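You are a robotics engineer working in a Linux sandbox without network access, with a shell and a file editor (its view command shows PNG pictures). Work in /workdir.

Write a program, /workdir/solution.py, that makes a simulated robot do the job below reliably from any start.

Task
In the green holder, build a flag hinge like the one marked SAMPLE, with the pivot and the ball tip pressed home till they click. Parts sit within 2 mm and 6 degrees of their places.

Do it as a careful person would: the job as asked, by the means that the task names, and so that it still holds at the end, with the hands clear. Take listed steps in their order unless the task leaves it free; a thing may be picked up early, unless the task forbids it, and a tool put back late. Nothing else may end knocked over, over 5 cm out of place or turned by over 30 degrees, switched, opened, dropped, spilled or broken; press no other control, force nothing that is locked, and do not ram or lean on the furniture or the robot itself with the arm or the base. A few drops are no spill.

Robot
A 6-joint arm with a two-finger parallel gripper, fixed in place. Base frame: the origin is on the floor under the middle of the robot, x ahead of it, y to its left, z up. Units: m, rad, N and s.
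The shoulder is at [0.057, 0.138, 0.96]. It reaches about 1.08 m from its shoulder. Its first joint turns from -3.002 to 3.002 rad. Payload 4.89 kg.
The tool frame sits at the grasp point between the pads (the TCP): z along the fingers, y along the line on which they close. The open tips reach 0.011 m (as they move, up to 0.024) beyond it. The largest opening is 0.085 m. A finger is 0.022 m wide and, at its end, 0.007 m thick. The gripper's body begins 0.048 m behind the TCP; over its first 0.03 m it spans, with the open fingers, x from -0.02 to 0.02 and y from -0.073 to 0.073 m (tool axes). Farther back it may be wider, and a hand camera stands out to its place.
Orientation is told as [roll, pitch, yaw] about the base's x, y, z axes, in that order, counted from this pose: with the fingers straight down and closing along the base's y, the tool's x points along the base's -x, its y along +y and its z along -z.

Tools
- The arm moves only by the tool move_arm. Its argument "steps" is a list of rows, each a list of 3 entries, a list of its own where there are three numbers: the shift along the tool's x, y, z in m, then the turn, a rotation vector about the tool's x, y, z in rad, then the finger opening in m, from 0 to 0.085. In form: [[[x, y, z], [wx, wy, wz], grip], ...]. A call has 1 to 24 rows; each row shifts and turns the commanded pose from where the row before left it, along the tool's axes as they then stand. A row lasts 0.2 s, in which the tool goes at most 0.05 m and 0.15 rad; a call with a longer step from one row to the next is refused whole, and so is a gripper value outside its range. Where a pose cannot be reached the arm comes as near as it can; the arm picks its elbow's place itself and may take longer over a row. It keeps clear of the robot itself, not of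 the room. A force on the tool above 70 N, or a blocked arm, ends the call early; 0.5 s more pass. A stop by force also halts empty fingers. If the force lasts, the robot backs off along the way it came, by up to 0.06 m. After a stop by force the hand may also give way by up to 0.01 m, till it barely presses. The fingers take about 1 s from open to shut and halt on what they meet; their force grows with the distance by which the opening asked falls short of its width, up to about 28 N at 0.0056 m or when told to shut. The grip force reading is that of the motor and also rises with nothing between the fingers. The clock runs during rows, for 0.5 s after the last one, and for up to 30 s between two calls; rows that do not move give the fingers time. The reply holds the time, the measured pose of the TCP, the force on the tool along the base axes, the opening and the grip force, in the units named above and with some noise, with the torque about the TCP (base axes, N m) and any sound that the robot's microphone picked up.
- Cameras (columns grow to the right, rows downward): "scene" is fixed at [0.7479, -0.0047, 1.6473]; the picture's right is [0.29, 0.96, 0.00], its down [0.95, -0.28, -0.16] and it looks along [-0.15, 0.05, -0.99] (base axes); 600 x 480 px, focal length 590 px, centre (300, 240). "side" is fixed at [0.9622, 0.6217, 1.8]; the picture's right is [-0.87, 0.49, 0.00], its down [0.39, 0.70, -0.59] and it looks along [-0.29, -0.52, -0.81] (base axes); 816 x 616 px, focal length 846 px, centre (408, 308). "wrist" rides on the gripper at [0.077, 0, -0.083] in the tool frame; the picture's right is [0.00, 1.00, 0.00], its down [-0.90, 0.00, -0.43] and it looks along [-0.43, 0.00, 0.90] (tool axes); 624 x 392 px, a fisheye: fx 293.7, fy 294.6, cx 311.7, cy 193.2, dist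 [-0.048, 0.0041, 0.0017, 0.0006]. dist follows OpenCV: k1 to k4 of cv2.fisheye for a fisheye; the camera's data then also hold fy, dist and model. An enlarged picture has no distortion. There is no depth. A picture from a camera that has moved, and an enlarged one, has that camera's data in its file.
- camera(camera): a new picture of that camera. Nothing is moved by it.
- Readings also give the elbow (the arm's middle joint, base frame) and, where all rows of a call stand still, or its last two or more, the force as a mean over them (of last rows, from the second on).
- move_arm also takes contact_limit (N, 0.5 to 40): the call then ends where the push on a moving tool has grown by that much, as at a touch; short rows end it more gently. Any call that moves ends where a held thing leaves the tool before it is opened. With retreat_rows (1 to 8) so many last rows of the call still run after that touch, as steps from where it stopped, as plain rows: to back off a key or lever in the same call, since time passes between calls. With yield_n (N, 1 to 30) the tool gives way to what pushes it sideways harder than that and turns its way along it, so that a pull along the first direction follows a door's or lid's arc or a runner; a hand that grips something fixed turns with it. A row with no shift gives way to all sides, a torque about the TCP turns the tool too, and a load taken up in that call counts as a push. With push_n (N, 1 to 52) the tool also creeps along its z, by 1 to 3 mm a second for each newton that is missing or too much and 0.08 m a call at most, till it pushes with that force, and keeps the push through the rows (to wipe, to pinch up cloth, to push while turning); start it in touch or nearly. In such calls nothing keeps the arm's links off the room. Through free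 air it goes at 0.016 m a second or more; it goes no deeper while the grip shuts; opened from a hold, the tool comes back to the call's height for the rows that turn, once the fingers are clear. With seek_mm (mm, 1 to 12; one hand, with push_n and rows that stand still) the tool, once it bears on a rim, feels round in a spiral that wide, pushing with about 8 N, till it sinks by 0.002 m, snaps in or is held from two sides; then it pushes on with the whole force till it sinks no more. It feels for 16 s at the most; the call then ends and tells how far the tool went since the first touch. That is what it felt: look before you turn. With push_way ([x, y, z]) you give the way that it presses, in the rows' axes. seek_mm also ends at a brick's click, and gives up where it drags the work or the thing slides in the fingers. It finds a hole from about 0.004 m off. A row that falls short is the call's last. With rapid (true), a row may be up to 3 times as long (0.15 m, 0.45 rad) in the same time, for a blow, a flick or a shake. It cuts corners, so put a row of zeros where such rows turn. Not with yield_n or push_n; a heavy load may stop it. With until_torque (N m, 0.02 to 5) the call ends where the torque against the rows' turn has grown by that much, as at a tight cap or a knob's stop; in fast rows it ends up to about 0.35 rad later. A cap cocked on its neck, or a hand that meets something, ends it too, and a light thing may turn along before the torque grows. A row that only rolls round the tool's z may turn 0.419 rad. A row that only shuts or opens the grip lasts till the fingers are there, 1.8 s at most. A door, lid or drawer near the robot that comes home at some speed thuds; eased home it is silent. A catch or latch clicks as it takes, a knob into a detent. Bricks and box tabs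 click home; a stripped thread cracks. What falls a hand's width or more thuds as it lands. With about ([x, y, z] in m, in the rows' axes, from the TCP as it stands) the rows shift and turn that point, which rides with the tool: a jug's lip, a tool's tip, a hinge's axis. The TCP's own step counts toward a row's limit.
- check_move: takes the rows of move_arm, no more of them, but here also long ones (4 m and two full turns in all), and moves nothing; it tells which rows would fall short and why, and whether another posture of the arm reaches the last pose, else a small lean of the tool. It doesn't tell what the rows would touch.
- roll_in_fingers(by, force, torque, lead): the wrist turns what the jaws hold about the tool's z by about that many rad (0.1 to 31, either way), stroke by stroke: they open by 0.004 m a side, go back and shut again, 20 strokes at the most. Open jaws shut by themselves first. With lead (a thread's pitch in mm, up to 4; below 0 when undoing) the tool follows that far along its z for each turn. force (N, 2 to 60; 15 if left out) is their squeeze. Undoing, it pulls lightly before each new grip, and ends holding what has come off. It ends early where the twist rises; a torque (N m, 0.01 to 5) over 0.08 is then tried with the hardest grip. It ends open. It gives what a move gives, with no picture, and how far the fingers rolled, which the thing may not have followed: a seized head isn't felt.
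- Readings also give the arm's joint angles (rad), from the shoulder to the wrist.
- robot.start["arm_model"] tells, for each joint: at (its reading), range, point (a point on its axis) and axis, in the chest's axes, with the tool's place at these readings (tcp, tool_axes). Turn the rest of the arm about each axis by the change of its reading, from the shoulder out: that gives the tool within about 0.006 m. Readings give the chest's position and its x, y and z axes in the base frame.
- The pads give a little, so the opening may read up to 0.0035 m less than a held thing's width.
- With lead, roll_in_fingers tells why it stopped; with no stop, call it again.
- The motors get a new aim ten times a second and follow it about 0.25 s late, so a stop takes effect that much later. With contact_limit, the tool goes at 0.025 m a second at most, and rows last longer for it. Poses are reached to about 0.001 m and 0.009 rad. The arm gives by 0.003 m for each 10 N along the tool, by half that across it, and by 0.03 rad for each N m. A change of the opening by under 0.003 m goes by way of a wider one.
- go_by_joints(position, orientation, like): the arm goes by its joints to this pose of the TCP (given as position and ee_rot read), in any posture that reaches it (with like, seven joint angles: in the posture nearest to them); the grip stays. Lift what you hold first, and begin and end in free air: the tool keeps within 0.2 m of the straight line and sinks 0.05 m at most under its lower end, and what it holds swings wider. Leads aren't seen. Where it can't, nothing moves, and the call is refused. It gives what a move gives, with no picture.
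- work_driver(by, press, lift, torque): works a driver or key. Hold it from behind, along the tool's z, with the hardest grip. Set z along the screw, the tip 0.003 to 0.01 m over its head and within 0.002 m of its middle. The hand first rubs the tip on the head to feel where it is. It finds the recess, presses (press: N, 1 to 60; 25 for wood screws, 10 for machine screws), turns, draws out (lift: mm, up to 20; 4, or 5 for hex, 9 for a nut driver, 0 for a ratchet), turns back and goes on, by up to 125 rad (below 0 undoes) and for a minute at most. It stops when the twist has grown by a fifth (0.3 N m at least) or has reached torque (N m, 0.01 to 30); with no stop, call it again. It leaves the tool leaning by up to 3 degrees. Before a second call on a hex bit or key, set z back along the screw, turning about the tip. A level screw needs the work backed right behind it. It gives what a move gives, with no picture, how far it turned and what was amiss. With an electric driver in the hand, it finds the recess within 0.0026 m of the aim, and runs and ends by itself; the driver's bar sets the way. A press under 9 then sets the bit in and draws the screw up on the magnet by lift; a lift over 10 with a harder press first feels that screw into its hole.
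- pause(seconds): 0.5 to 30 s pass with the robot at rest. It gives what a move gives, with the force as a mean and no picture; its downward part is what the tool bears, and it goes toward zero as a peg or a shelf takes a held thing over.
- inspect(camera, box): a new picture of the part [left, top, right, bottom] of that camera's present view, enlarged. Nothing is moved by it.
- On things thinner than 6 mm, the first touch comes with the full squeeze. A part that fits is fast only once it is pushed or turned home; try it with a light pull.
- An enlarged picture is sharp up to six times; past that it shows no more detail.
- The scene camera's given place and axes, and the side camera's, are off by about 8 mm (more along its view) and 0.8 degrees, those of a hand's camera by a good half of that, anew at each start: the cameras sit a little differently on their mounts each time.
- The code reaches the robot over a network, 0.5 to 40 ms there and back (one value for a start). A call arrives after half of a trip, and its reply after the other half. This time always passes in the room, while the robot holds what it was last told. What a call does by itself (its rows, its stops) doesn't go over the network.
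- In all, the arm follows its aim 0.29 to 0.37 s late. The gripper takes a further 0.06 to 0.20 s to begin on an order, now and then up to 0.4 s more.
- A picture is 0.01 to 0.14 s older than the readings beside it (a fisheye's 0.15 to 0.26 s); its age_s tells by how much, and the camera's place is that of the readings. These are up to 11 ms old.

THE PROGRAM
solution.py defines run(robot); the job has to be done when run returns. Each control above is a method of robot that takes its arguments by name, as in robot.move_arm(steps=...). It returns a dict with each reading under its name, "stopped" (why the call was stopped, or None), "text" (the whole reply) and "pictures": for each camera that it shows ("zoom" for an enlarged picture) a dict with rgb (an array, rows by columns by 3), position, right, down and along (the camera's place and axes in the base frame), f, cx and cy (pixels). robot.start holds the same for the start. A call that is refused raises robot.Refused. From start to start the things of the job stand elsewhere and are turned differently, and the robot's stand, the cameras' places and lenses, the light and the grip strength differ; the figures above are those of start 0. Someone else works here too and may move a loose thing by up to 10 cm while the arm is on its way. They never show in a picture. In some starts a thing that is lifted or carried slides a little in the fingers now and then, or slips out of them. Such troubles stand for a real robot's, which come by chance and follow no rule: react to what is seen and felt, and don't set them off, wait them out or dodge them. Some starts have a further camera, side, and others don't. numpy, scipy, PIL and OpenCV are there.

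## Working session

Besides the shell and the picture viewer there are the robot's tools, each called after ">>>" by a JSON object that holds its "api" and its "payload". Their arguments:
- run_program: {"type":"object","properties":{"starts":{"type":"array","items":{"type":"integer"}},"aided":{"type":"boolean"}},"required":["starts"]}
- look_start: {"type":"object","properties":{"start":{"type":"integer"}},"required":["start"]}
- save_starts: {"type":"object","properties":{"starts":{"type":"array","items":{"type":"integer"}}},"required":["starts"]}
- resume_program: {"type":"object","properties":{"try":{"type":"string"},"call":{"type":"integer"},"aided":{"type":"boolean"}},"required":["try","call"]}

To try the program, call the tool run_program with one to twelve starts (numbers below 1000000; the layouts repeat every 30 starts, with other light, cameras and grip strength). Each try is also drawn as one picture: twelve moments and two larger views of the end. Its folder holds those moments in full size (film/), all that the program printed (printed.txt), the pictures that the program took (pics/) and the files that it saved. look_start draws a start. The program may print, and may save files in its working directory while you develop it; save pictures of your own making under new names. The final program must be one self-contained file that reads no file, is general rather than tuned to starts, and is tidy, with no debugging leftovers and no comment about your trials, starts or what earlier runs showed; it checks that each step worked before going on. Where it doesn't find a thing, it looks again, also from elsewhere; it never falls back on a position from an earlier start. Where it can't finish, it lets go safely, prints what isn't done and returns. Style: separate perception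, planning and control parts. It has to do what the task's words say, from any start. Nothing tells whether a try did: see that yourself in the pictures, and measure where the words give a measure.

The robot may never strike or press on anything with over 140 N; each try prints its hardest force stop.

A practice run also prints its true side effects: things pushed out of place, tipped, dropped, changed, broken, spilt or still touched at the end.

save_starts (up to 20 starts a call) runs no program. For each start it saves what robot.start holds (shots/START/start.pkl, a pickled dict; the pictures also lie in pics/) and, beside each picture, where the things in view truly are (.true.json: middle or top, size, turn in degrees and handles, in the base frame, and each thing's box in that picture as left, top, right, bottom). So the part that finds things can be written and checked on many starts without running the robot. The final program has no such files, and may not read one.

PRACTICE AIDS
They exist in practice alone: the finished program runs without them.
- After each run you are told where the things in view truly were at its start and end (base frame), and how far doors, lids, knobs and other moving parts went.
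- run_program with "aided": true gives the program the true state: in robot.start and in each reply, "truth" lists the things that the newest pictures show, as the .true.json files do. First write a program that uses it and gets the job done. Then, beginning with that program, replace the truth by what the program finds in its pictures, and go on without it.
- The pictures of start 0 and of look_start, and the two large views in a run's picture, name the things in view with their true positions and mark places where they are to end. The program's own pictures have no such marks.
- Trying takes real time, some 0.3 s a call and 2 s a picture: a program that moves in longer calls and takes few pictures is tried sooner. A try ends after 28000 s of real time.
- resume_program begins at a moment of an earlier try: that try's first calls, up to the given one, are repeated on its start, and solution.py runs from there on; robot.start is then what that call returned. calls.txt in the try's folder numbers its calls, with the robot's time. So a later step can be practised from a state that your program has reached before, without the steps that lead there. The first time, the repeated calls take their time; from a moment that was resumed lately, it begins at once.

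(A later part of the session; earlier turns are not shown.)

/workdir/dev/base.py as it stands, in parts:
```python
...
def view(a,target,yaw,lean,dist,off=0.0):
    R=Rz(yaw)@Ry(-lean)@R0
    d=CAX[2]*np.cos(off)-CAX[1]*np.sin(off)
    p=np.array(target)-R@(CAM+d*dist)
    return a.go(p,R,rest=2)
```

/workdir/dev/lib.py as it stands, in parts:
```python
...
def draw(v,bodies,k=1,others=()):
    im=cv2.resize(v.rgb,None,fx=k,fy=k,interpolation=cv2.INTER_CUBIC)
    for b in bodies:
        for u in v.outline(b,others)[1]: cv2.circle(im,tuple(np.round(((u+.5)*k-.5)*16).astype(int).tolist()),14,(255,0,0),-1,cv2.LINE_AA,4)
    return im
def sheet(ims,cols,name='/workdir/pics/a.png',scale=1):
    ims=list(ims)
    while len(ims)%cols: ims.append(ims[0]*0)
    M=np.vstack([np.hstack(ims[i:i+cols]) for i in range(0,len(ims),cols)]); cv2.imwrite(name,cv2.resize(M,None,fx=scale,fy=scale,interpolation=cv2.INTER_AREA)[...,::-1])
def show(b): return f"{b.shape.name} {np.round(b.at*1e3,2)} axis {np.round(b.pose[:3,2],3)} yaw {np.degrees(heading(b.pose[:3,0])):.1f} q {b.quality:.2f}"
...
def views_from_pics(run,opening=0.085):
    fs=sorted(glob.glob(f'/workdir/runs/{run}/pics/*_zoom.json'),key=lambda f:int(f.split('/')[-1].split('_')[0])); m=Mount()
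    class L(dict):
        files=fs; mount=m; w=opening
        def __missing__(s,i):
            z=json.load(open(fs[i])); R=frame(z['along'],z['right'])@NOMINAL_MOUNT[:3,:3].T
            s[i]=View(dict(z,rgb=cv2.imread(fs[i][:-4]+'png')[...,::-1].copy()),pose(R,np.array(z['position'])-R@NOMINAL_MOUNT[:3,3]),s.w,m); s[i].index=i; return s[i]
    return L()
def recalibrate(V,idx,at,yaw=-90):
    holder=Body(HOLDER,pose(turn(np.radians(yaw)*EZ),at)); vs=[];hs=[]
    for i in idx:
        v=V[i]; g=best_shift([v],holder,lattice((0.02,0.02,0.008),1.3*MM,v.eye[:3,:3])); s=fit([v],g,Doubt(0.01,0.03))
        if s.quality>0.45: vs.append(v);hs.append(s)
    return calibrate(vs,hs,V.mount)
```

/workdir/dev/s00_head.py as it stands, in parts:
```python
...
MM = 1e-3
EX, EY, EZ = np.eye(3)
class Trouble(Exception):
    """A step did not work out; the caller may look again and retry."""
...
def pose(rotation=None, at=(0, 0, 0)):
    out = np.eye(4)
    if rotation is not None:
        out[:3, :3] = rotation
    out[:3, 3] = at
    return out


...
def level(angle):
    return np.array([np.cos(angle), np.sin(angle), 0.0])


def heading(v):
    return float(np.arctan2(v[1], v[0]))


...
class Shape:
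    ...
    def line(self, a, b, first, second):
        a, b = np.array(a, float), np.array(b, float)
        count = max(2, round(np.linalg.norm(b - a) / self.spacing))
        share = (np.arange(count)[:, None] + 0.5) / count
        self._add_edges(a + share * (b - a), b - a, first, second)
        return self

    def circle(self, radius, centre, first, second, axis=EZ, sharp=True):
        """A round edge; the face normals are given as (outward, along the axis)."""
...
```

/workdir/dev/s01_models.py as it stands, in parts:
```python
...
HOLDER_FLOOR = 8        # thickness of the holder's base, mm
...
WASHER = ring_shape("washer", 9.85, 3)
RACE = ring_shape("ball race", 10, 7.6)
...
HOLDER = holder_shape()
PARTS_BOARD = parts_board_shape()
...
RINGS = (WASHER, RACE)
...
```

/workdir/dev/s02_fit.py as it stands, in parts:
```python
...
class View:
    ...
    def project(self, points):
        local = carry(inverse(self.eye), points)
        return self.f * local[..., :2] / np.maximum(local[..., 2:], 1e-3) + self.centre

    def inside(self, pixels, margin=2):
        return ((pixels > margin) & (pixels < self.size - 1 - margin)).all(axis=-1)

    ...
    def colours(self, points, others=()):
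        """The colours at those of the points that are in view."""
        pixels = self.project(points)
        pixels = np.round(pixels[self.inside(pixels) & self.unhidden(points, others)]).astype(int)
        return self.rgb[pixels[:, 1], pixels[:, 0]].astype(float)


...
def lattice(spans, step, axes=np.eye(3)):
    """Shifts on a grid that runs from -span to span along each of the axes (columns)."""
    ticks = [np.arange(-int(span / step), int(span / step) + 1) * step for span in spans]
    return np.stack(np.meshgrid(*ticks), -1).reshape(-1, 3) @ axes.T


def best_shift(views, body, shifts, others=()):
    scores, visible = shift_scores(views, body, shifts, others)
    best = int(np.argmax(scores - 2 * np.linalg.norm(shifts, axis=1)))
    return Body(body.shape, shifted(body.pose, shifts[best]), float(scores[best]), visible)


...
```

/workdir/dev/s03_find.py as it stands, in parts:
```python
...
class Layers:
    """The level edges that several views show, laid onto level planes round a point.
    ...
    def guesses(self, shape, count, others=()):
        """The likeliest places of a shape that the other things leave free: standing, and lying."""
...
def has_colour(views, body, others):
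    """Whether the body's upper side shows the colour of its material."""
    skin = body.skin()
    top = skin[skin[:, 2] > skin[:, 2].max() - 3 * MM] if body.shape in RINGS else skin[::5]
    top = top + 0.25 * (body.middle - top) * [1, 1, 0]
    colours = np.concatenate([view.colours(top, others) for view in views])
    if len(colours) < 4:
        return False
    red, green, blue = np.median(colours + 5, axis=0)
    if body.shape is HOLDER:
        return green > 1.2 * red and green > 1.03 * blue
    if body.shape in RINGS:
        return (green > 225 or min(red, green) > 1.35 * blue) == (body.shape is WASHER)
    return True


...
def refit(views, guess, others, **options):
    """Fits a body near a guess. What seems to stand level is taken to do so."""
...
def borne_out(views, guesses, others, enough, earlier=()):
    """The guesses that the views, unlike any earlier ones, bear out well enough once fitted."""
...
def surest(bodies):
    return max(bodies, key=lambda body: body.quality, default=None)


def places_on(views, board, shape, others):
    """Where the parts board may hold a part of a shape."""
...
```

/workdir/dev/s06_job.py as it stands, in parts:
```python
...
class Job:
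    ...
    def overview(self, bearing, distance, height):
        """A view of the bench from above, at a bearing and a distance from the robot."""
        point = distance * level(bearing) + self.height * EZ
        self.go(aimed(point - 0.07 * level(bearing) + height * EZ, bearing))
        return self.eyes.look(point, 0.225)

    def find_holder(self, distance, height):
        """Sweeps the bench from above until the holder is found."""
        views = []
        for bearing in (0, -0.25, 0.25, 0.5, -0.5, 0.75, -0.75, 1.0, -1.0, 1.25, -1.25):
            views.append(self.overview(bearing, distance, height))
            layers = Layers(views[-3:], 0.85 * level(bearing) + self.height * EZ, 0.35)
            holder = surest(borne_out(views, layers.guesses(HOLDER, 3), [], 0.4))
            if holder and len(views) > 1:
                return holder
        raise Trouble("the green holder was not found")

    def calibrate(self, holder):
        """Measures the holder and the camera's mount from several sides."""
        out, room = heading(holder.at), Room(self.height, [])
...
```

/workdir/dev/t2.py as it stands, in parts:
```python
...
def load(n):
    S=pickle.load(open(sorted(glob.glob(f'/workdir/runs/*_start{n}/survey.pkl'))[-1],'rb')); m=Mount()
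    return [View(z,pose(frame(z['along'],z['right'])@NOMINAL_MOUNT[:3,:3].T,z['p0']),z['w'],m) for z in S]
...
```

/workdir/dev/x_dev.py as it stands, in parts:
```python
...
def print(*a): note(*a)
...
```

View /workdir/pics/a.png

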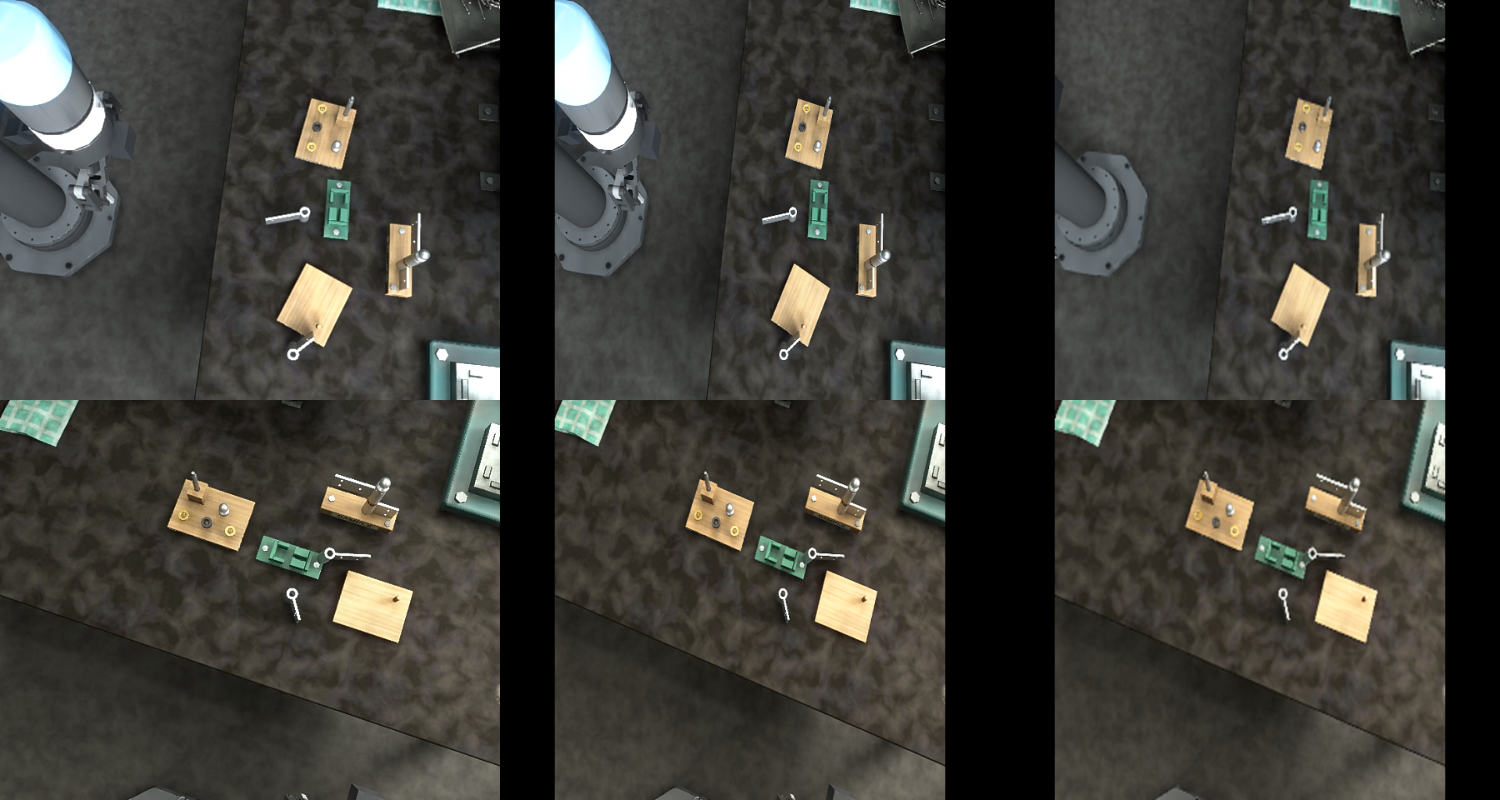

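```bash
cd /workdir; cat > /tmp/fh.py <<'E'
exec(open('/workdir/dev/lib.py').read())
ims=[]
for run in ('043_start3434','043_start3496'):
    V=views_from_pics(run); views=[]
    for i,bearing in enumerate((0,-0.25,0.25)):
        views.append(V[i])
        layers=Layers(views[-3:],0.85*level(bearing)+0.75*EZ,0.35)
        gs=layers.guesses(HOLDER,3)
        for g in gs:
            seen=[v for v in views if v.inside(v.project(g.middle),-20)]
            if not seen: continue
            b=refit(seen,g,[],reaches=(4,3,2,1.5))
            print(run,i,show(g),'->',show(b),has_colour(seen,b,[]))
        if i==1: ims+= [draw(v,gs[:1]) for v in views]
sheet(ims,2)
E
python /tmp/fh.py
```

```text
043_start3434 0 holder [908.66 -63.01 758.  ] axis [0. 0. 1.] yaw -92.0 q 0.51 -> holder [908.25 -63.02 756.64] axis [ 0.001 -0.001  1.   ] yaw -90.5 q 0.81 False
043_start3434 0 holder [906.66 -68.99 758.  ] axis [0. 0. 1.] yaw 92.0 q 0.31 -> holder [908.37 -69.29 756.7 ] axis [ 0.001 -0.     1.   ] yaw 94.9 q 0.29 False
043_start3434 0 holder [ 907.34 -132.99  758.  ] axis [0. 0. 1.] yaw 88.0 q 0.29 -> holder [ 907.33 -133.39  756.94] axis [0.001 0.001 1.   ] yaw 89.3 q 0.38 True
043_start3434 1 holder [910.24 -63.3  758.  ] axis [0. 0. 1.] yaw -92.0 q 0.54 -> holder [909.59 -63.32 756.48] axis [ 0.003 -0.     1.   ] yaw -90.6 q 0.50 False
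043_start3434 1 holder [908.24 -75.28 758.  ] axis [0. 0. 1.] yaw 92.0 q 0.31 -> holder [910.01 -75.13 756.1 ] axis [-0.001  0.002  1.   ] yaw 92.2 q 0.28 False
043_start3434 1 holder [ 908.91 -133.28  758.  ] axis [0. 0. 1.] yaw 88.0 q 0.29 -> holder [ 908.87 -133.64  757.35] axis [0.002 0.002 1.   ] yaw 90.0 q 0.25 True
043_start3434 2 holder [910.24 -62.72 758.  ] axis [0. 0. 1.] yaw -92.0 q 0.49 -> holder [909.59 -63.32 756.47] axis [ 0.003 -0.     1.   ] yaw -90.6 q 0.50 False
043_start3434 2 holder [908.24 -70.7  758.  ] axis [0. 0. 1.] yaw 92.0 q 0.31 -> holder [907.38 -69.68 759.79] axis [-0.     0.001  1.   ] yaw 94.6 q 0.23 True
043_start3434 2 holder [ 910.24 -134.7   758.  ] axis [0. 0. 1.] yaw 92.0 q 0.27 -> holder [ 910.13 -133.68  757.2 ] axis [-0.     0.002  1.   ] yaw 91.1 q 0.28 True
043_start3496 0 holder [857.34 -69.01 758.  ] axis [0. 0. 1.] yaw -88.0 q 0.52 -> holder [855.76 -67.62 761.33] axis [-0.002 -0.     1.   ] yaw -89.4 q 0.68 True
043_start3496 0 holder [856.66 -72.99 758.  ] axis [0. 0. 1.] yaw 92.0 q 0.33 -> holder [856.61 -73.73 759.74] axis [-0.003  0.002  1.   ] yaw 91.8 q 0.30 True
043_start3496 0 holder [ 858.66 -138.99  758.  ] axis [0. 0. 1.] yaw 92.0 q 0.28 -> holder [ 856.05 -137.71  762.24] axis [-0.003  0.001  1.   ] yaw 90.3 q 0.32 True
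043_start3496 1 holder [854.91 -67.3  758.  ] axis [0. 0. 1.] yaw -88.0 q 0.50 -> holder [854.64 -67.53 760.33] axis [0.001 0.003 1.   ] yaw -89.4 q 0.34 True
043_start3496 1 holder [856.24 -71.28 758.  ] axis [0. 0. 1.] yaw 92.0 q 0.31 -> holder [858.32 -70.1  754.15] axis [-0.001 -0.003  1.   ] yaw 90.7 q 0.27 True
043_start3496 1 holder [ 856.91 -139.28  758.  ] axis [0. 0. 1.] yaw 88.0 q 0.28 -> holder [ 856.63 -138.02  760.88] axis [-0.002  0.003  1.   ] yaw 90.5 q 0.27 True
043_start3496 2 holder [854.91 -66.72 758.  ] axis [0. 0. 1.] yaw -88.0 q 0.46 -> holder [854.63 -67.53 760.33] axis [0.001 0.003 1.   ] yaw -89.4 q 0.34 True
043_start3496 2 holder [856.24 -72.7  758.  ] axis [0. 0. 1.] yaw 92.0 q 0.33 -> holder [856.06 -72.33 760.04] axis [0.001 0.    1.   ] yaw 90.7 q 0.23 True
043_start3496 2 holder [860.91  93.28 758.  ] axis [0. 0. 1.] yaw -88.0 q 0.25 -> holder [862.41  94.04 756.07] axis [0.001 0.001 1.   ] yaw -88.0 q 0.21 False
```

View /workdir/pics/a.png

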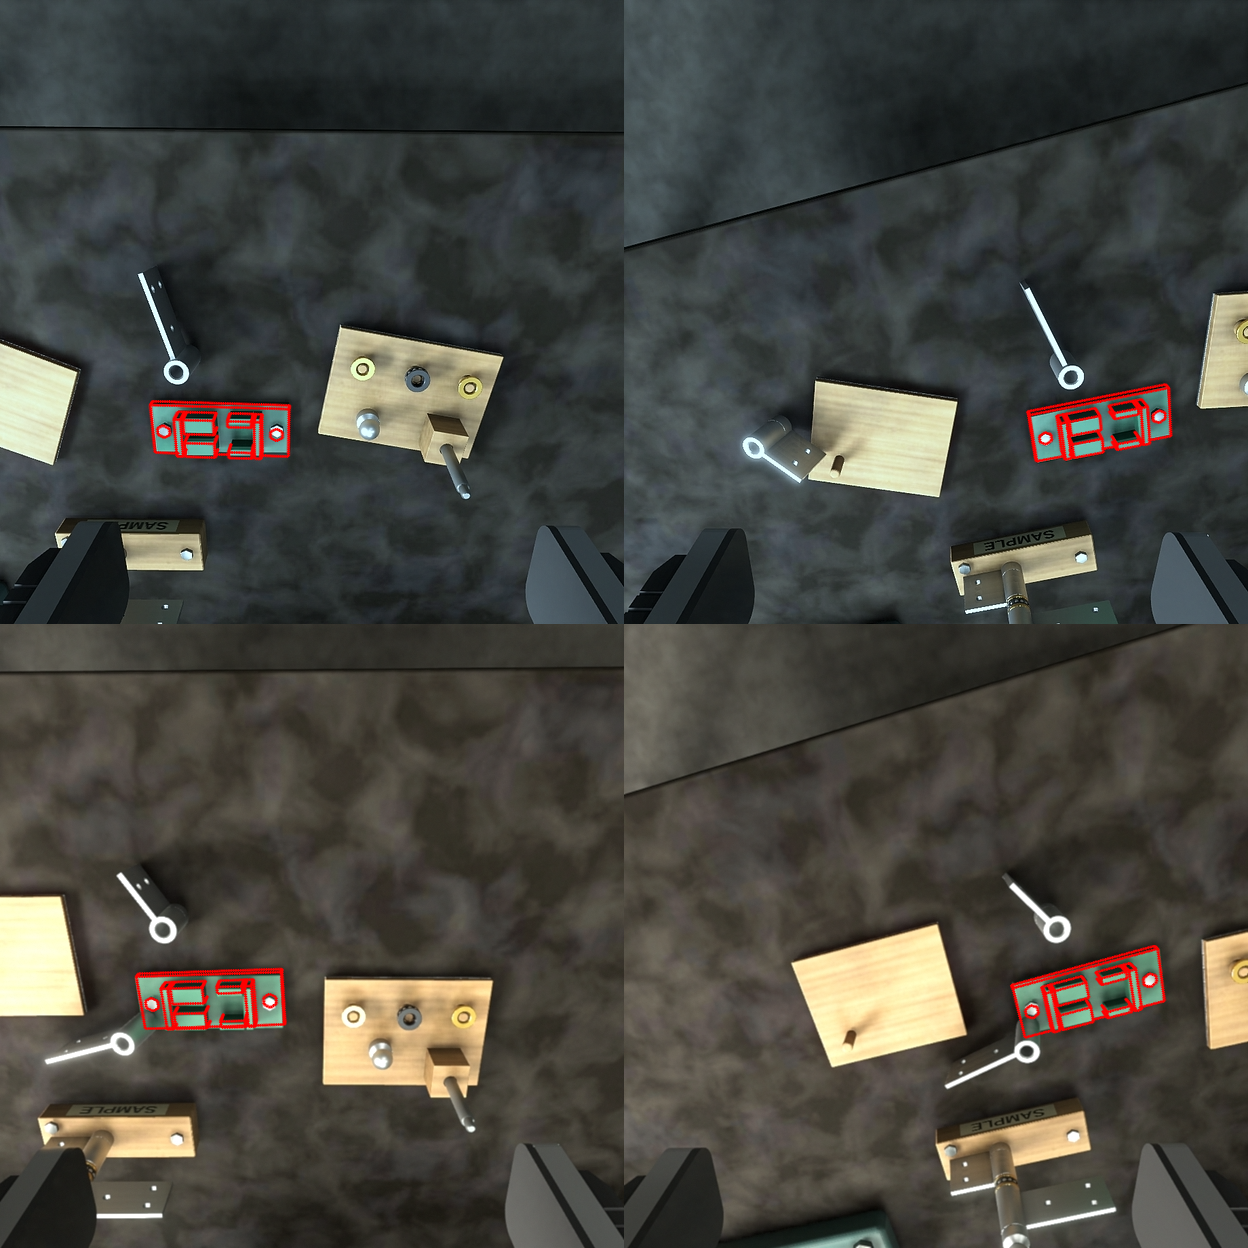

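```bash
cd /workdir; cat > /tmp/fh2.py <<'E'
exec(open('/workdir/dev/lib.py').read())
import os
def colour(views,body,others=()):
    skin = body.skin()
    top = skin[skin[:, 2] > skin[:, 2].max() - 3 * MM] if body.shape in RINGS else skin[::5]
    top = top + 0.25 * (body.middle - top) * [1, 1, 0]
    c = np.concatenate([view.colours(top, others) for view in views])
    return np.median(c+5,axis=0) if len(c)>3 else np.full(3,np.nan)
runs={}
for d in sorted(glob.glob('/workdir/runs/0[2-4]*_start*')):
    m=re.match(r'\d+_start(\d+)$',os.path.basename(d))
    if m and len(glob.glob(d+'/pics/*_zoom.png'))>10 and open(d+'/calls.txt').read().split('\n')[3].endswith('inspect'): runs[int(m[1])]=os.path.basename(d)
k=int(sys.argv[1]); out=[]
for n,run in sorted(runs.items())[k::2]:
    V=views_from_pics(run); idx=[0,1] if n%30!=12 else [2,3]
    views=[V[i] for i in idx]; bearing=-0.25 if n%30!=12 else 0.5
    gs=Layers(views,0.85*level(bearing)+0.75*EZ,0.35).guesses(HOLDER,3)
    row=[]
    for g in gs:
        seen=[v for v in views if v.inside(v.project(g.middle),-20)]
        bs=[refit([v],g,[],reaches=(4,3,2,1.5)) for v in seen]
        row.append((g.at,heading(g.pose[:3,0]),[b.quality for b in bs],[colour([v],b) for v,b in zip(seen,bs)],refit(seen,g,[],reaches=(4,3,2,1.5)).quality if seen else 0,[b.at for b in bs]))
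    out.append((n,run,row))
pickle.dump(out,open(f'/tmp/fh{k}.pkl','wb')); print(len(out))
E
export OMP_NUM_THREADS=1 OPENBLAS_NUM_THREADS=1; time (python /tmp/fh2.py 0 & python /tmp/fh2.py 1; wait)
python - <<'E'
import pickle,numpy as np
np.set_printoptions(suppress=True,precision=2,linewidth=170)
D=sorted(pickle.load(open('/tmp/fh0.pkl','rb'))+pickle.load(open('/tmp/fh1.pkl','rb')),key=lambda x:x[0])
T=[];F=[];C=[];J=[];Z=[];miss=[]
for n,run,row in D:
    want=-np.pi/2 if n%30!=12 else -np.pi/4; got=False
    for at,yaw,qs,cs,qj,ats in row:
        if abs(yaw-want)<0.1 and qs and max(qs)>0.5 and not got:
            got=True; T+= [(q,n) for q in qs]; C+=[(*c,n) for c in cs]; J.append((qj,n,len(qs))); Z+=[a[2] for a in ats]
        else: F+=[(q,n,*c) for q,c in zip(qs,cs)]
    if not got: miss.append(n)
print('no true guess',miss)
print('true single',np.array(sorted(T)[:12]).T); print('joint',np.array(sorted(J)[:12]).T); print('one view only',[n for q,n,k in J if k<2]); print('false',np.array(sorted(F)[-12:]).T)
C=np.array(C); r,g,b=C[:,:3].T
for name,v in (('g/r',g/r),('g/b',g/b),('g/sqrt',g/np.sqrt(r*b)),('b/r',b/r)): print(name,np.nanpercentile(v,[0,1,5,50,95,99,100]),C[np.nanargmin(v),3],C[np.nanargmax(v),3])
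print('z',np.percentile(Z,[0,1,50,99,100])*1e3)
E
```

```text
27
28
no true guess []
true single [[   0.62    0.65    0.66    0.66    0.67    0.67    0.67    0.67    0.68    0.68    0.68    0.68]
 [1051.   3372.   3186.   3155.   3031.   1175.   3465.   3279.   1888.   3124.   3186.   1826.  ]]
joint [[   0.34    0.47    0.48    0.5     0.51    0.52    0.58    0.6     0.61    0.64    0.64    0.65]
 [3496.   1361.   3186.   3434.   1733.   1113.   1299.   3062.   1051.   3279.   3248.   2033.  ]
 [   2.      2.      2.      2.      2.      2.      2.      2.      2.      2.      2.      2.  ]]
one view only [1020, 1237, 1330, 1423, 1485, 1671, 1795, 1888, 2023, 3000, 3217, 3310, 3403, 3465]
false [[   0.39    0.4     0.4     0.4     0.4     0.4     0.41    0.41    0.42    0.42    0.43    0.44]
 [1764.   1733.   3403.   1485.   1113.   1206.   3186.   1268.   1454.   3186.   1206.   1392.  ]
 [ 123.5   111.     97.5   105.5    68.5    87.     71.5   108.5    98.5   100.     89.5    90.5 ]
 [ 167.    150.5   129.    138.    106.    125.    110.    133.5   139.5   154.5   129.    131.  ]
 [ 139.    136.5   114.5   114.     91.    103.     87.    115.5   125.5   126.    107.    105.5 ]]
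g/r [1.24 1.27 1.3  1.44 1.62 1.69 1.7 ] 1764.0 3186.0
g/b [1.01 1.03 1.09 1.16 1.25 1.28 1.31] 3434.0 1640.0
g/sqrt [1.19 1.21 1.23 1.29 1.4  1.42 1.47] 1764.0 3186.0
b/r [1.05 1.07 1.09 1.23 1.4  1.54 1.61] 1485.0 3434.0
z [744.06 745.54 758.94 772.55 774.14]
real	0m18.132s
user	0m34.551s
sys	0m0.833s
```

```bash
cd /workdir; cat > /tmp/rc.py <<'E'
exec(open('/workdir/dev/lib.py').read())
import os
def colour(views,body,others=()):
    skin = body.skin()
    top = skin[skin[:, 2] > skin[:, 2].max() - 3 * MM] if body.shape in RINGS else skin[::5]
    top = top + 0.25 * (body.middle - top) * [1, 1, 0]
    c = np.concatenate([view.colours(top, others) for view in views])
    return np.median(c+5,axis=0) if len(c)>3 else np.full(3,np.nan)
D=sorted(pickle.load(open('/tmp/fh0.pkl','rb'))+pickle.load(open('/tmp/fh1.pkl','rb')),key=lambda x:x[0])
k=int(sys.argv[1]); out=[]
for n,run,row in D[k::2]:
    V=views_from_pics(run); at,yaw=row[0][5][0],row[0][1]
    zs=[json.load(open(f))['position'][2] for f in V.files]
    c0=next(i for i,z in enumerate(zs) if z<1.15)
    holder=recalibrate(V,range(c0,c0+6),at,np.degrees(yaw))
    views=[V[i] for i in range(c0+6,c0+11)]
    centre = holder.at - 0.06 * level(heading(holder.at)) - HOLDER_FLOOR * MM * EZ
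    layers = Layers(views, centre, np.abs(holder.pose[:2, :2]) @ [0.58, 0.3])
    board=surest(borne_out(views,layers.guesses(PARTS_BOARD,4,[holder]),[holder],0.42))
    rec=dict(n=n,board=board.quality,holder=colour(views,holder),rings=[])
    for shape,j in ((WASHER,0),(RACE,1),(WASHER,2)):
        g=places_on(views,board,shape,[holder,board])[j]
        seen=[v for v in views if v.inside(v.project(g.middle),-20)]
        b=refit(seen,g,[holder,board],reaches=(4,3,2,1.5))
        rec['rings'].append((shape.name,'far',b.quality,colour(seen,b,[holder,board])))
        for i in range(c0+11,len(zs)):
            v=V[i]
            if zs[i]<1.05 and v.inside(v.project(b.middle),60):
                s=refit([v],best_shift([v],b,lattice((3*MM,3*MM,0),MM)),[holder,board])
                if s.quality>0.7: rec['rings'].append((shape.name,i,s.quality,colour([v],s,[holder,board])))
    out.append(rec)
pickle.dump(out,open(f'/tmp/rc{k}.pkl','wb')); print(len(out))
E
export OMP_NUM_THREADS=1 OPENBLAS_NUM_THREADS=1; time (python /tmp/rc.py 0 & python /tmp/rc.py 1; wait)
cat > /tmp/rc2.py <<'E'
import pickle,numpy as np
np.set_printoptions(suppress=True,precision=2,linewidth=170)
D=pickle.load(open('/tmp/rc0.pkl','rb'))+pickle.load(open('/tmp/rc1.pkl','rb'))
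for name in ('washer','ball race'):
  for far in (True,False):
    R=[(min(c[0],c[1])/c[2],d['n'],i,round(q,2),c,round(d['holder'][2]/d['holder'][0],2)) for d in D for s,i,q,c in d['rings'] if s==name and (i=='far')==far and np.isfinite(c[0]) and (c[1]<=225 or name!='washer')]
    R.sort(key=lambda r:r[0],reverse=name!='washer'); print(name,far,len(R),'max green',max(r[4][1] for r in R))
    for r in R[:6]: print('   %.2f'%r[0],*r[1:])
E
python /tmp/rc2.py
```

```text
28
27
washer True 29 max green 225.0
   1.28 3310 far 0.89 [222.5 210.  163.5] 1.42
   1.29 1733 far 0.9 [243.5 213.5 165.5] 1.27
   1.31 1640 far 0.85 [197. 195. 149.] 1.09
   1.37 1361 far 0.84 [218. 216. 158.] 1.43
   1.40 2033 far 0.94 [236.5 222.  159. ] 1.27
   1.42 1361 far 0.93 [219. 216. 152.] 1.43
washer False 288 max green 225.0
   1.08 1113 25 0.86 [216.  216.  199.5] 1.34
   1.12 1640 14 0.98 [203. 202. 181.] 1.09
   1.17 1640 42 0.9 [187. 186. 159.] 1.09
   1.38 1516 16 0.9 [217. 213. 154.] 1.16
   1.45 1640 36 0.82 [195. 191. 132.] 1.09
   1.47 1516 23 0.78 [223. 219. 149.] 1.16
ball race True 55 max green 158.5
   1.08 1485 far 0.93 [92.  89.  82.5] 1.1
   1.06 3558 far 0.95 [128.5 127.5 120. ] 1.16
   1.06 1175 far 0.89 [132.5 128.5 121. ] 1.09
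   1.06 1640 far 0.88 [92. 89. 84.] 1.09
   1.05 1299 far 0.91 [133.5 131.5 125. ] 1.11
   1.03 1392 far 0.8 [126. 123. 119.] 1.33
ball race False 295 max green 236.5
   1.09 1299 38 0.93 [140.5 136.  125. ] 1.11
   1.08 1485 33 0.96 [62.5 60.  55.5] 1.1
   1.08 1485 31 0.9 [77.5 75.  69.5] 1.1
   1.08 1485 32 0.97 [71. 69. 64.] 1.1
   1.08 3558 33 0.99 [107.  106.   98.5] 1.16
   1.08 3558 32 0.97 [115. 114. 106.] 1.16
real	2m39.126s
user	4m59.969s
sys	0m4.270s
```

```bash
cd /workdir; cat > /tmp/rc3.py <<'E'
import pickle,numpy as np,cv2
D=pickle.load(open('/tmp/rc0.pkl','rb'))+pickle.load(open('/tmp/rc1.pkl','rb'))
im=np.full((700,1100,3),255,np.uint8)
X=lambda r:int((r-0.7)*700)+40; Y=lambda g:int(680-g*2.5)
for r in np.arange(0.7,2.2,0.1): cv2.line(im,(X(r),0),(X(r),680),(225,)*3); cv2.putText(im,f'{r:.1f}',(X(r)-12,695),0,0.45,(0,0,0))
for g in range(0,270,20): cv2.line(im,(40,Y(g)),(1100,Y(g)),(225,)*3); cv2.putText(im,str(g),(2,Y(g)+4),0,0.45,(0,0,0))
for d in D:
    for s,i,q,c in d['rings']:
        if np.isfinite(c[0]):
            cv2.circle(im,(X(min(c[0],c[1])/c[2]),Y(c[1])),4,(0,160,220) if s=='washer' else (200,0,0),-1 if i=='far' else 1,cv2.LINE_AA)
            if s!='washer' and c[1]>180: print(d['n'],i,round(q,2),c)
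cv2.imwrite('/workdir/pics/a.png',im)
E
python /tmp/rc3.py
```

```text
1795 26 0.94 [209.  216.  220.5]
3093 34 0.91 [238.  236.5 235. ]
```

View /workdir/pics/a.png

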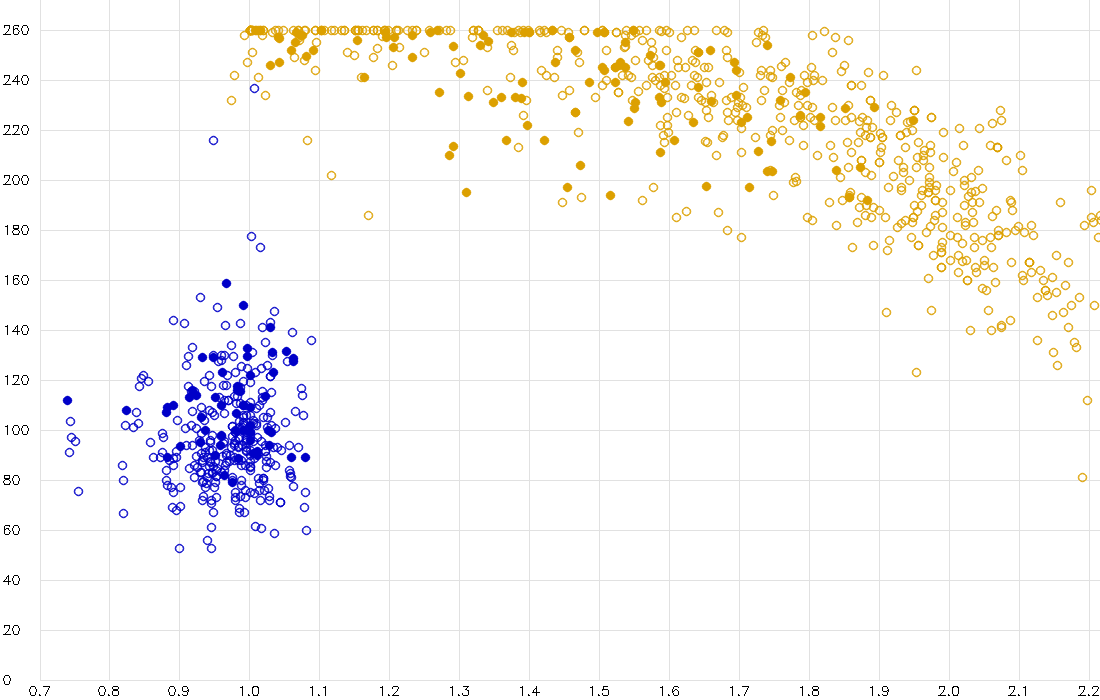

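```bash
cd /workdir/dev; python - <<'E'
p=open('s03_find.py').read()
a="        return green > 1.2 * red and green > 1.03 * blue\n"
assert a in p
p=p.replace(a,"        return green > 1.1 * max(red, np.sqrt(red * blue))\n")
a="min(red, green) > 1.35 * blue"
assert a in p
p=p.replace(a,"min(red, green) > 1.22 * blue")
open('s03_find.py','w').write(p)
j=open('s06_job.py').read()
a=j[j.index('        """Sweeps the bench from above until the holder is found."""'):j.index('        raise Trouble("the green holder was not found")')]
b='''        """Sweeps the bench from above until the holder is found.

        Each view is judged alone, as views do not agree closely before the camera's mount is measured.
        """
        views = []
        for bearing in (0, -0.25, 0.25, 0.5, 0.75, 1.0, 1.25, -0.5, -0.75, -1.0, -1.25):
            views = [*views[-2:], self.overview(bearing, distance, height)]
            guesses = Layers(views, 0.85 * level(bearing) + self.height * EZ, 0.35).guesses(HOLDER, 3)
            holder = surest(body for view in views for body in borne_out([view], guesses, [], 0.52))
            if holder and len(views) > 1:
                return holder
'''
j=j.replace(a,b)
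open('s06_job.py','w').write(j)
E
cat s02_fit.py
```

```text
# ======================================================================================
# Perception: pictures, and fitting shapes to their edges
# ======================================================================================

NOMINAL_MOUNT = pose(frame([-0.4303, 0, 0.9027], EY), [0.0769, 0, -0.0829])
BINS = 8                # number of edge directions that are told apart
PICTURE_JITTER = 0.12 * MM


class Mount:
    """The wrist camera's pose in the tool frame; all its pictures share one."""

    def __init__(self):
        self.pose = NOMINAL_MOUNT.copy()


def gradients(rgb, blur):
    """Colour structure tensor (xx, xy, yy) and the strength that counts as an edge."""
    smooth = cv2.GaussianBlur(rgb.astype(np.float32), (0, 0), blur)
    gx, gy = (cv2.Sobel(smooth, cv2.CV_32F, *d, scale=0.125) for d in ((1, 0), (0, 1)))
    tensor = np.dstack([(gx * gx).mean(2), (gx * gy).mean(2), (gy * gy).mean(2)])
    strength = np.sqrt(tensor[::3, ::3, 0] + tensor[::3, ::3, 2])
    return tensor, max(1.3, 2.2 * float(np.median(strength[strength > 0.01])))


def edge_maps(rgb, tolerance, valid=None):
    """For each edge direction, how near each pixel is to such an edge (0 to 255)."""
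    tensor, floor = gradients(rgb, 0.8)
    xx, xy, yy = cv2.split(tensor)
    strength = np.sqrt(xx + yy)
    angle = 0.5 * np.arctan2(2 * xy, xx - yy)
    steps = [(16 * strength * f(angle)).astype(np.int16) for f in (np.cos, np.sin)]
    ridge = cv2.Canny(*steps, 16 * floor, 16 * floor, L2gradient=True) > 0
    ridge &= strength > 1.5 * cv2.GaussianBlur(strength, (0, 0), 4) - 6
    if valid is not None:
        ridge &= valid
    maps = np.zeros((BINS, *ridge.shape), np.uint8)
    for k in range(BINS):
        along = ridge & (np.abs(np.cos(angle - k * np.pi / BINS)) > np.cos(0.85 * np.pi / BINS))
        for edges, worth in ((along, 150), (along & (strength > 2.5 * floor), 255)):
            away = cv2.distanceTransform((~edges).astype(np.uint8), cv2.DIST_L2, 3)
            near = worth * np.clip(1 - (np.minimum(away, tolerance) / tolerance) ** 2, 0, 1)
            maps[k] = np.maximum(maps[k], near.astype(np.uint8))
    return maps


def direction_bin(normals):
    return np.round(np.arctan2(normals[:, 1], normals[:, 0]) * BINS / np.pi).astype(int) % BINS


class View:
    """An undistorted picture from the wrist camera."""

    def __init__(self, picture, tool, opening, mount):
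        self.rgb, self.f = picture["rgb"], picture["f"]
        self.centre = np.array([picture["cx"], picture["cy"]]) - 0.5
        self.size = np.array(self.rgb.shape[1::-1])
        self.tool, self.opening, self.mount = tool, opening, mount
        self.hand = hand(tool, opening)
        self.tensor, self.floor = gradients(self.rgb, 0.9)
        self._maps = {}

    @property
    def eye(self):
        return self.tool @ self.mount.pose

    def project(self, points):
        local = carry(inverse(self.eye), points)
        return self.f * local[..., :2] / np.maximum(local[..., 2:], 1e-3) + self.centre

    def inside(self, pixels, margin=2):
        return ((pixels > margin) & (pixels < self.size - 1 - margin)).all(axis=-1)

    def scale(self, point):
        """Pixels per metre at a point."""
        return self.f / max(carry(inverse(self.eye), point)[2], 1e-3)

    def unhidden(self, points, others):
        eye = self.eye[:3, 3]
        seen = np.ones(len(points), bool)
        for other in (self.hand, *others):
            back = inverse(other.pose)
            shrink = -0.2 * MM if other is self.hand else 0.6 * MM
            seen &= ~other.shape.hides(carry(back, points), carry(back, eye), shrink)
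        return seen

    def outline(self, body, others=()):
        """The body's visible edge points (own frame), their pixels and their picture normals."""
        eye = carry(inverse(body.pose), self.eye[:3, 3])
        points, tangents = body.shape.outline(eye)
        world = carry(body.pose, points)
        pixels = self.project(world)
        step = self.project(world + MM * tangents @ body.pose[:3, :3].T) - pixels
        keep = self.inside(pixels) & (np.linalg.norm(step, axis=1) > 0.2 * MM * self.scale(body.at))
        keep[keep] = ~body.shape.hides(points[keep], eye, 1.1 * MM)
        keep[keep] = self.unhidden(world[keep], others)
        return points[keep], pixels[keep], unit(step[keep])[:, ::-1] * [-1, 1]

    def edges_across(self, pixels, normals, reach):
        """Offsets and weights of the three best edges along each normal, within reach pixels."""
        steps = np.arange(-int(reach) - 1, int(reach) + 2)
        grid = (pixels[:, None] + steps[:, None] * normals[:, None]).astype(np.float32)
        xx, xy, yy = cv2.split(cv2.remap(self.tensor, grid, None, cv2.INTER_LINEAR))
        nx, ny = normals[:, :1], normals[:, 1:]
        across = nx * nx * xx + 2 * nx * ny * xy + ny * ny * yy
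        strength = np.sqrt(np.maximum(across - 3 * (xx + yy - across), 0))
        before, here, after = strength[:, :-2], strength[:, 1:-1], strength[:, 2:]
        peak = (here >= before) & (here > after) & (here > self.floor)
        offset = steps[1:-1] + 0.5 * (before - after) / np.minimum(before - 2 * here + after, -1e-6)
        weight = np.where(peak, np.minimum(here / (10 * self.floor), 1) ** 0.6, 0)
        best = np.argsort(-weight * np.exp(-(steps[1:-1] / reach) ** 2), axis=1)[:, :3]
        weight = np.take_along_axis(weight, best, 1)
        return np.where(weight > 0, np.take_along_axis(offset, best, 1), 0), weight

    def maps(self, point, tolerance):
        """Edge maps for things near a point, and the factor by which they are reduced."""
        scale = self.scale(point)
        factor = min(1.0, round(2.5 / (scale * MM), 1) or 0.1)
        key = factor, max(2, round(tolerance * scale * factor))
        if key not in self._maps:
            small = cv2.resize(self.rgb, None, fx=factor, fy=factor, interpolation=cv2.INTER_AREA)
            self._maps[key] = edge_maps(small, key[1])
        return self._maps[key], factor

    def colours(self, points, others=()):
        """The colours at those of the points that are in view."""
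        pixels = self.project(points)
        pixels = np.round(pixels[self.inside(pixels) & self.unhidden(points, others)]).astype(int)
        return self.rgb[pixels[:, 1], pixels[:, 0]].astype(float)


def shift_scores(views, body, shifts, others=(), tolerance=1.2 * MM):
    """For each shift of the body, the share of its outline that falls on edges; and its length."""
    total, visible = np.zeros(len(shifts)), 0
    for view in views:
        points, _, normals = view.outline(body, others)
        if len(points) < 8:
            continue
        pick = np.linspace(0, len(points) - 1, min(len(points), 140)).astype(int)
        maps, factor = view.maps(body.middle, tolerance)
        pixels = (view.project(carry(body.pose, points[pick]) + shifts[:, None]) + 0.5) * factor
        pixels = np.clip(pixels.astype(int), 0, np.array(maps.shape[:0:-1]) - 1)
        hits = maps[direction_bin(normals[pick]), pixels[..., 1], pixels[..., 0]]
        total += len(points) * hits.mean(axis=1) / 255
        visible += len(points)
    return total / max(visible, 1), visible


def lattice(spans, step, axes=np.eye(3)):
    """Shifts on a grid that runs from -span to span along each of the axes (columns)."""
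    ticks = [np.arange(-int(span / step), int(span / step) + 1) * step for span in spans]
    return np.stack(np.meshgrid(*ticks), -1).reshape(-1, 3) @ axes.T


def best_shift(views, body, shifts, others=()):
    scores, visible = shift_scores(views, body, shifts, others)
    best = int(np.argmax(scores - 2 * np.linalg.norm(shifts, axis=1)))
    return Body(body.shape, shifted(body.pose, shifts[best]), float(scores[best]), visible)


class Matches:
    """Edge points of a body in one view, with the picture's edges near them."""

    def __init__(self, view, body, reach, others=()):
        self.view = view
        self.points, self.pixels, self.normals = view.outline(body, others)
        self.scale = view.scale(body.middle)
        self.reach = max(2.5, reach * self.scale)
        self.offsets = self.weights = np.zeros((0, 3))
        if len(self.points):
            self.offsets, self.weights = view.edges_across(self.pixels, self.normals, self.reach)

    def pull(self, where, jitter, sharpness):
        """Residuals (pixels), their weights, and their gradients by the points' places."""
        eye = self.view.eye
        world = carry(where, self.points)
        local = carry(inverse(eye), world)
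        moved = self.view.project(world) + jitter * self.scale - self.pixels
        misses = (moved * self.normals).sum(axis=1)[:, None] - self.offsets
        spread = max(0.6, self.reach / sharpness)
        belief = self.weights * np.exp(-0.5 * (misses / spread) ** 2)
        total = belief.sum(axis=1) + 1e-12
        residuals = (belief * misses).sum(axis=1) / total
        weights = total / (total + 0.15) / (4 * spread ** 2)
        depthwise = -(self.normals * local[:, :2]).sum(axis=1) / local[:, 2]
        slopes = np.column_stack([self.normals, depthwise]) * (self.view.f / local[:, 2:])
        return world, residuals, weights, slopes @ eye[:3, :3].T

    def support(self):
        """For each point, how surely it has an edge right at it (0 to 1)."""
        close = np.abs(self.offsets) < max(1.2, 0.3 * MM * self.scale)
        return np.minimum((self.weights * close).max(axis=1, initial=0) * 2.5, 1)


class Doubt:
    """How far a body may be from its guessed pose: along and about three axes (columns).

    The axes meet at a point of the body (own frame), by default its middle.
    """

    def __init__(self, along, about, axes=np.eye(3), point=None):
        self.axes, self.point = axes, point
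        self.weights = 1 / np.concatenate([np.broadcast_to(along, 3), np.broadcast_to(about, 3)]) ** 2

    def centre(self, body):
        return body.middle if self.point is None else carry(body.pose, self.point)


def adjust(matches, body, guess, doubt, jitters, mount=None, sharpness=(2, 2.5, 3, 4, 5)):
    """Gauss-Newton steps on the body's pose, each picture's small jitter and perhaps the mount."""
    size = 12 + jitters.size
    prior = np.concatenate([doubt.weights, [(8 * MM) ** -2] * 3, [0.015 ** -2] * 3,
                            [PICTURE_JITTER ** -2] * jitters.size])
    for sharp in sharpness:
        middle = doubt.centre(body)
        state = np.zeros(size)
        state[:3] = (middle - doubt.centre(guess)) @ doubt.axes
        state[3:6] = turn_vector(body.pose[:3, :3] @ guess.pose[:3, :3].T) @ doubt.axes
        state[12:] = jitters.ravel()
        if mount:
            error = inverse(NOMINAL_MOUNT) @ mount.pose
            state[6:12] = [*error[:3, 3], *turn_vector(error[:3, :3])]
        normal, right = np.diag(prior), -prior * state
        for i, match in enumerate(matches):
            world, residuals, weights, slopes = match.pull(body.pose, jitters[i], sharp)
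            jacobian = np.zeros((len(world), size))
            jacobian[:, :3] = slopes @ doubt.axes
            jacobian[:, 3:6] = np.cross(world - middle, slopes) @ doubt.axes
            jacobian[:, 12 + 2 * i:14 + 2 * i] = match.normals * match.scale
            if mount:
                eye = match.view.eye
                jacobian[:, 6:9] = -slopes @ eye[:3, :3]
                jacobian[:, 9:12] = -np.cross(world - eye[:3, 3], slopes) @ eye[:3, :3]
            normal += jacobian.T @ (jacobian * weights[:, None])
            right -= jacobian.T @ (weights * residuals)
        step = np.linalg.solve(normal, right)
        rotation = turn(doubt.axes @ step[3:6])
        body = Body(body.shape, pose(rotation @ body.pose[:3, :3],
                                     middle + rotation @ (body.at - middle) + doubt.axes @ step[:3]))
        jitters += step[12:].reshape(-1, 2)
        if mount:
            mount.pose = mount.pose @ pose(turn(step[9:12]), step[6:9])
    return body


def rated(views, body, others=()):
    """The body with the quality that the views give it."""
    matches = [Matches(view, body, 0.5 * MM, others) for view in views]
    visible = max(sum(len(match.points) for match in matches), 30)
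    shown = sum(float(match.support().sum()) for match in matches)
    return Body(body.shape, body.pose, shown / visible, visible)


def fit(views, start, doubt, others=(), reaches=(2.0, 1.2, 0.7, 0.5), guess=None):
    """The pose near start at which the shape's outline lies best on the pictures' edges."""
    body, jitters = start, np.zeros((len(views), 2))
    for reach in reaches:
        matches = [Matches(view, body, reach * MM, others) for view in views]
        body = adjust(matches, body, guess or start, doubt, jitters)
    return rated(views, body, others)


def calibrate(views, holders, mount):
    """Sets the mount from the holder as fitted in each view alone; returns the holder."""
    guess = Body(HOLDER, pose(turn(EZ * heading(holders[0].pose[:3, 0])), holders[0].at))
    points = HOLDER.skin[::40]
    pixels = [view.project(carry(holder.pose, points)) for view, holder in zip(views, holders)]

    def misses(x):
        mount.pose = NOMINAL_MOUNT @ pose(turn(x[3:6]), x[:3])
        world = carry(shifted(guess.pose @ pose(turn(EZ * x[9])), x[6:9]), points)
        return np.concatenate([(view.project(world) - seen).ravel() for view, seen in zip(views, pixels)]
                              + [x[:3] / (4 * MM), x[3:6] / 0.008])

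    x = least_squares(misses, np.zeros(10)).x
    misses(x)
    holder = Body(HOLDER, shifted(guess.pose @ pose(turn(EZ * x[9])), x[6:9]))
    doubt, jitters = Doubt(20 * MM, (0.002, 0.002, 0.2)), np.zeros((len(views), 2))
    for reach in (1.2, 0.8, 0.6, 0.5):
        matches = [Matches(view, holder, reach * MM) for view in views]
        holder = adjust(matches, holder, guess, doubt, jitters, mount)
    return rated(views, holder)
```

```bash
cd /workdir; python - <<'E'
import cv2,glob,numpy as np
fs=sorted(glob.glob('runs/043_start3310/pics/*_zoom.png'),key=lambda f:int(f.split('/')[-1].split('_')[0]))[8:68]
ims=[]
for f in fs:
    im=cv2.resize(cv2.imread(f),(150,150),interpolation=cv2.INTER_AREA); cv2.putText(im,f.split('/')[-1][:3],(2,14),0,0.45,(0,255,0)); ims.append(im)
while len(ims)%10: ims.append(ims[0]*0)
cv2.imwrite('pics/a.png',np.vstack([np.hstack(ims[i:i+10]) for i in range(0,len(ims),10)]))
E
```

```text
(no output)
```

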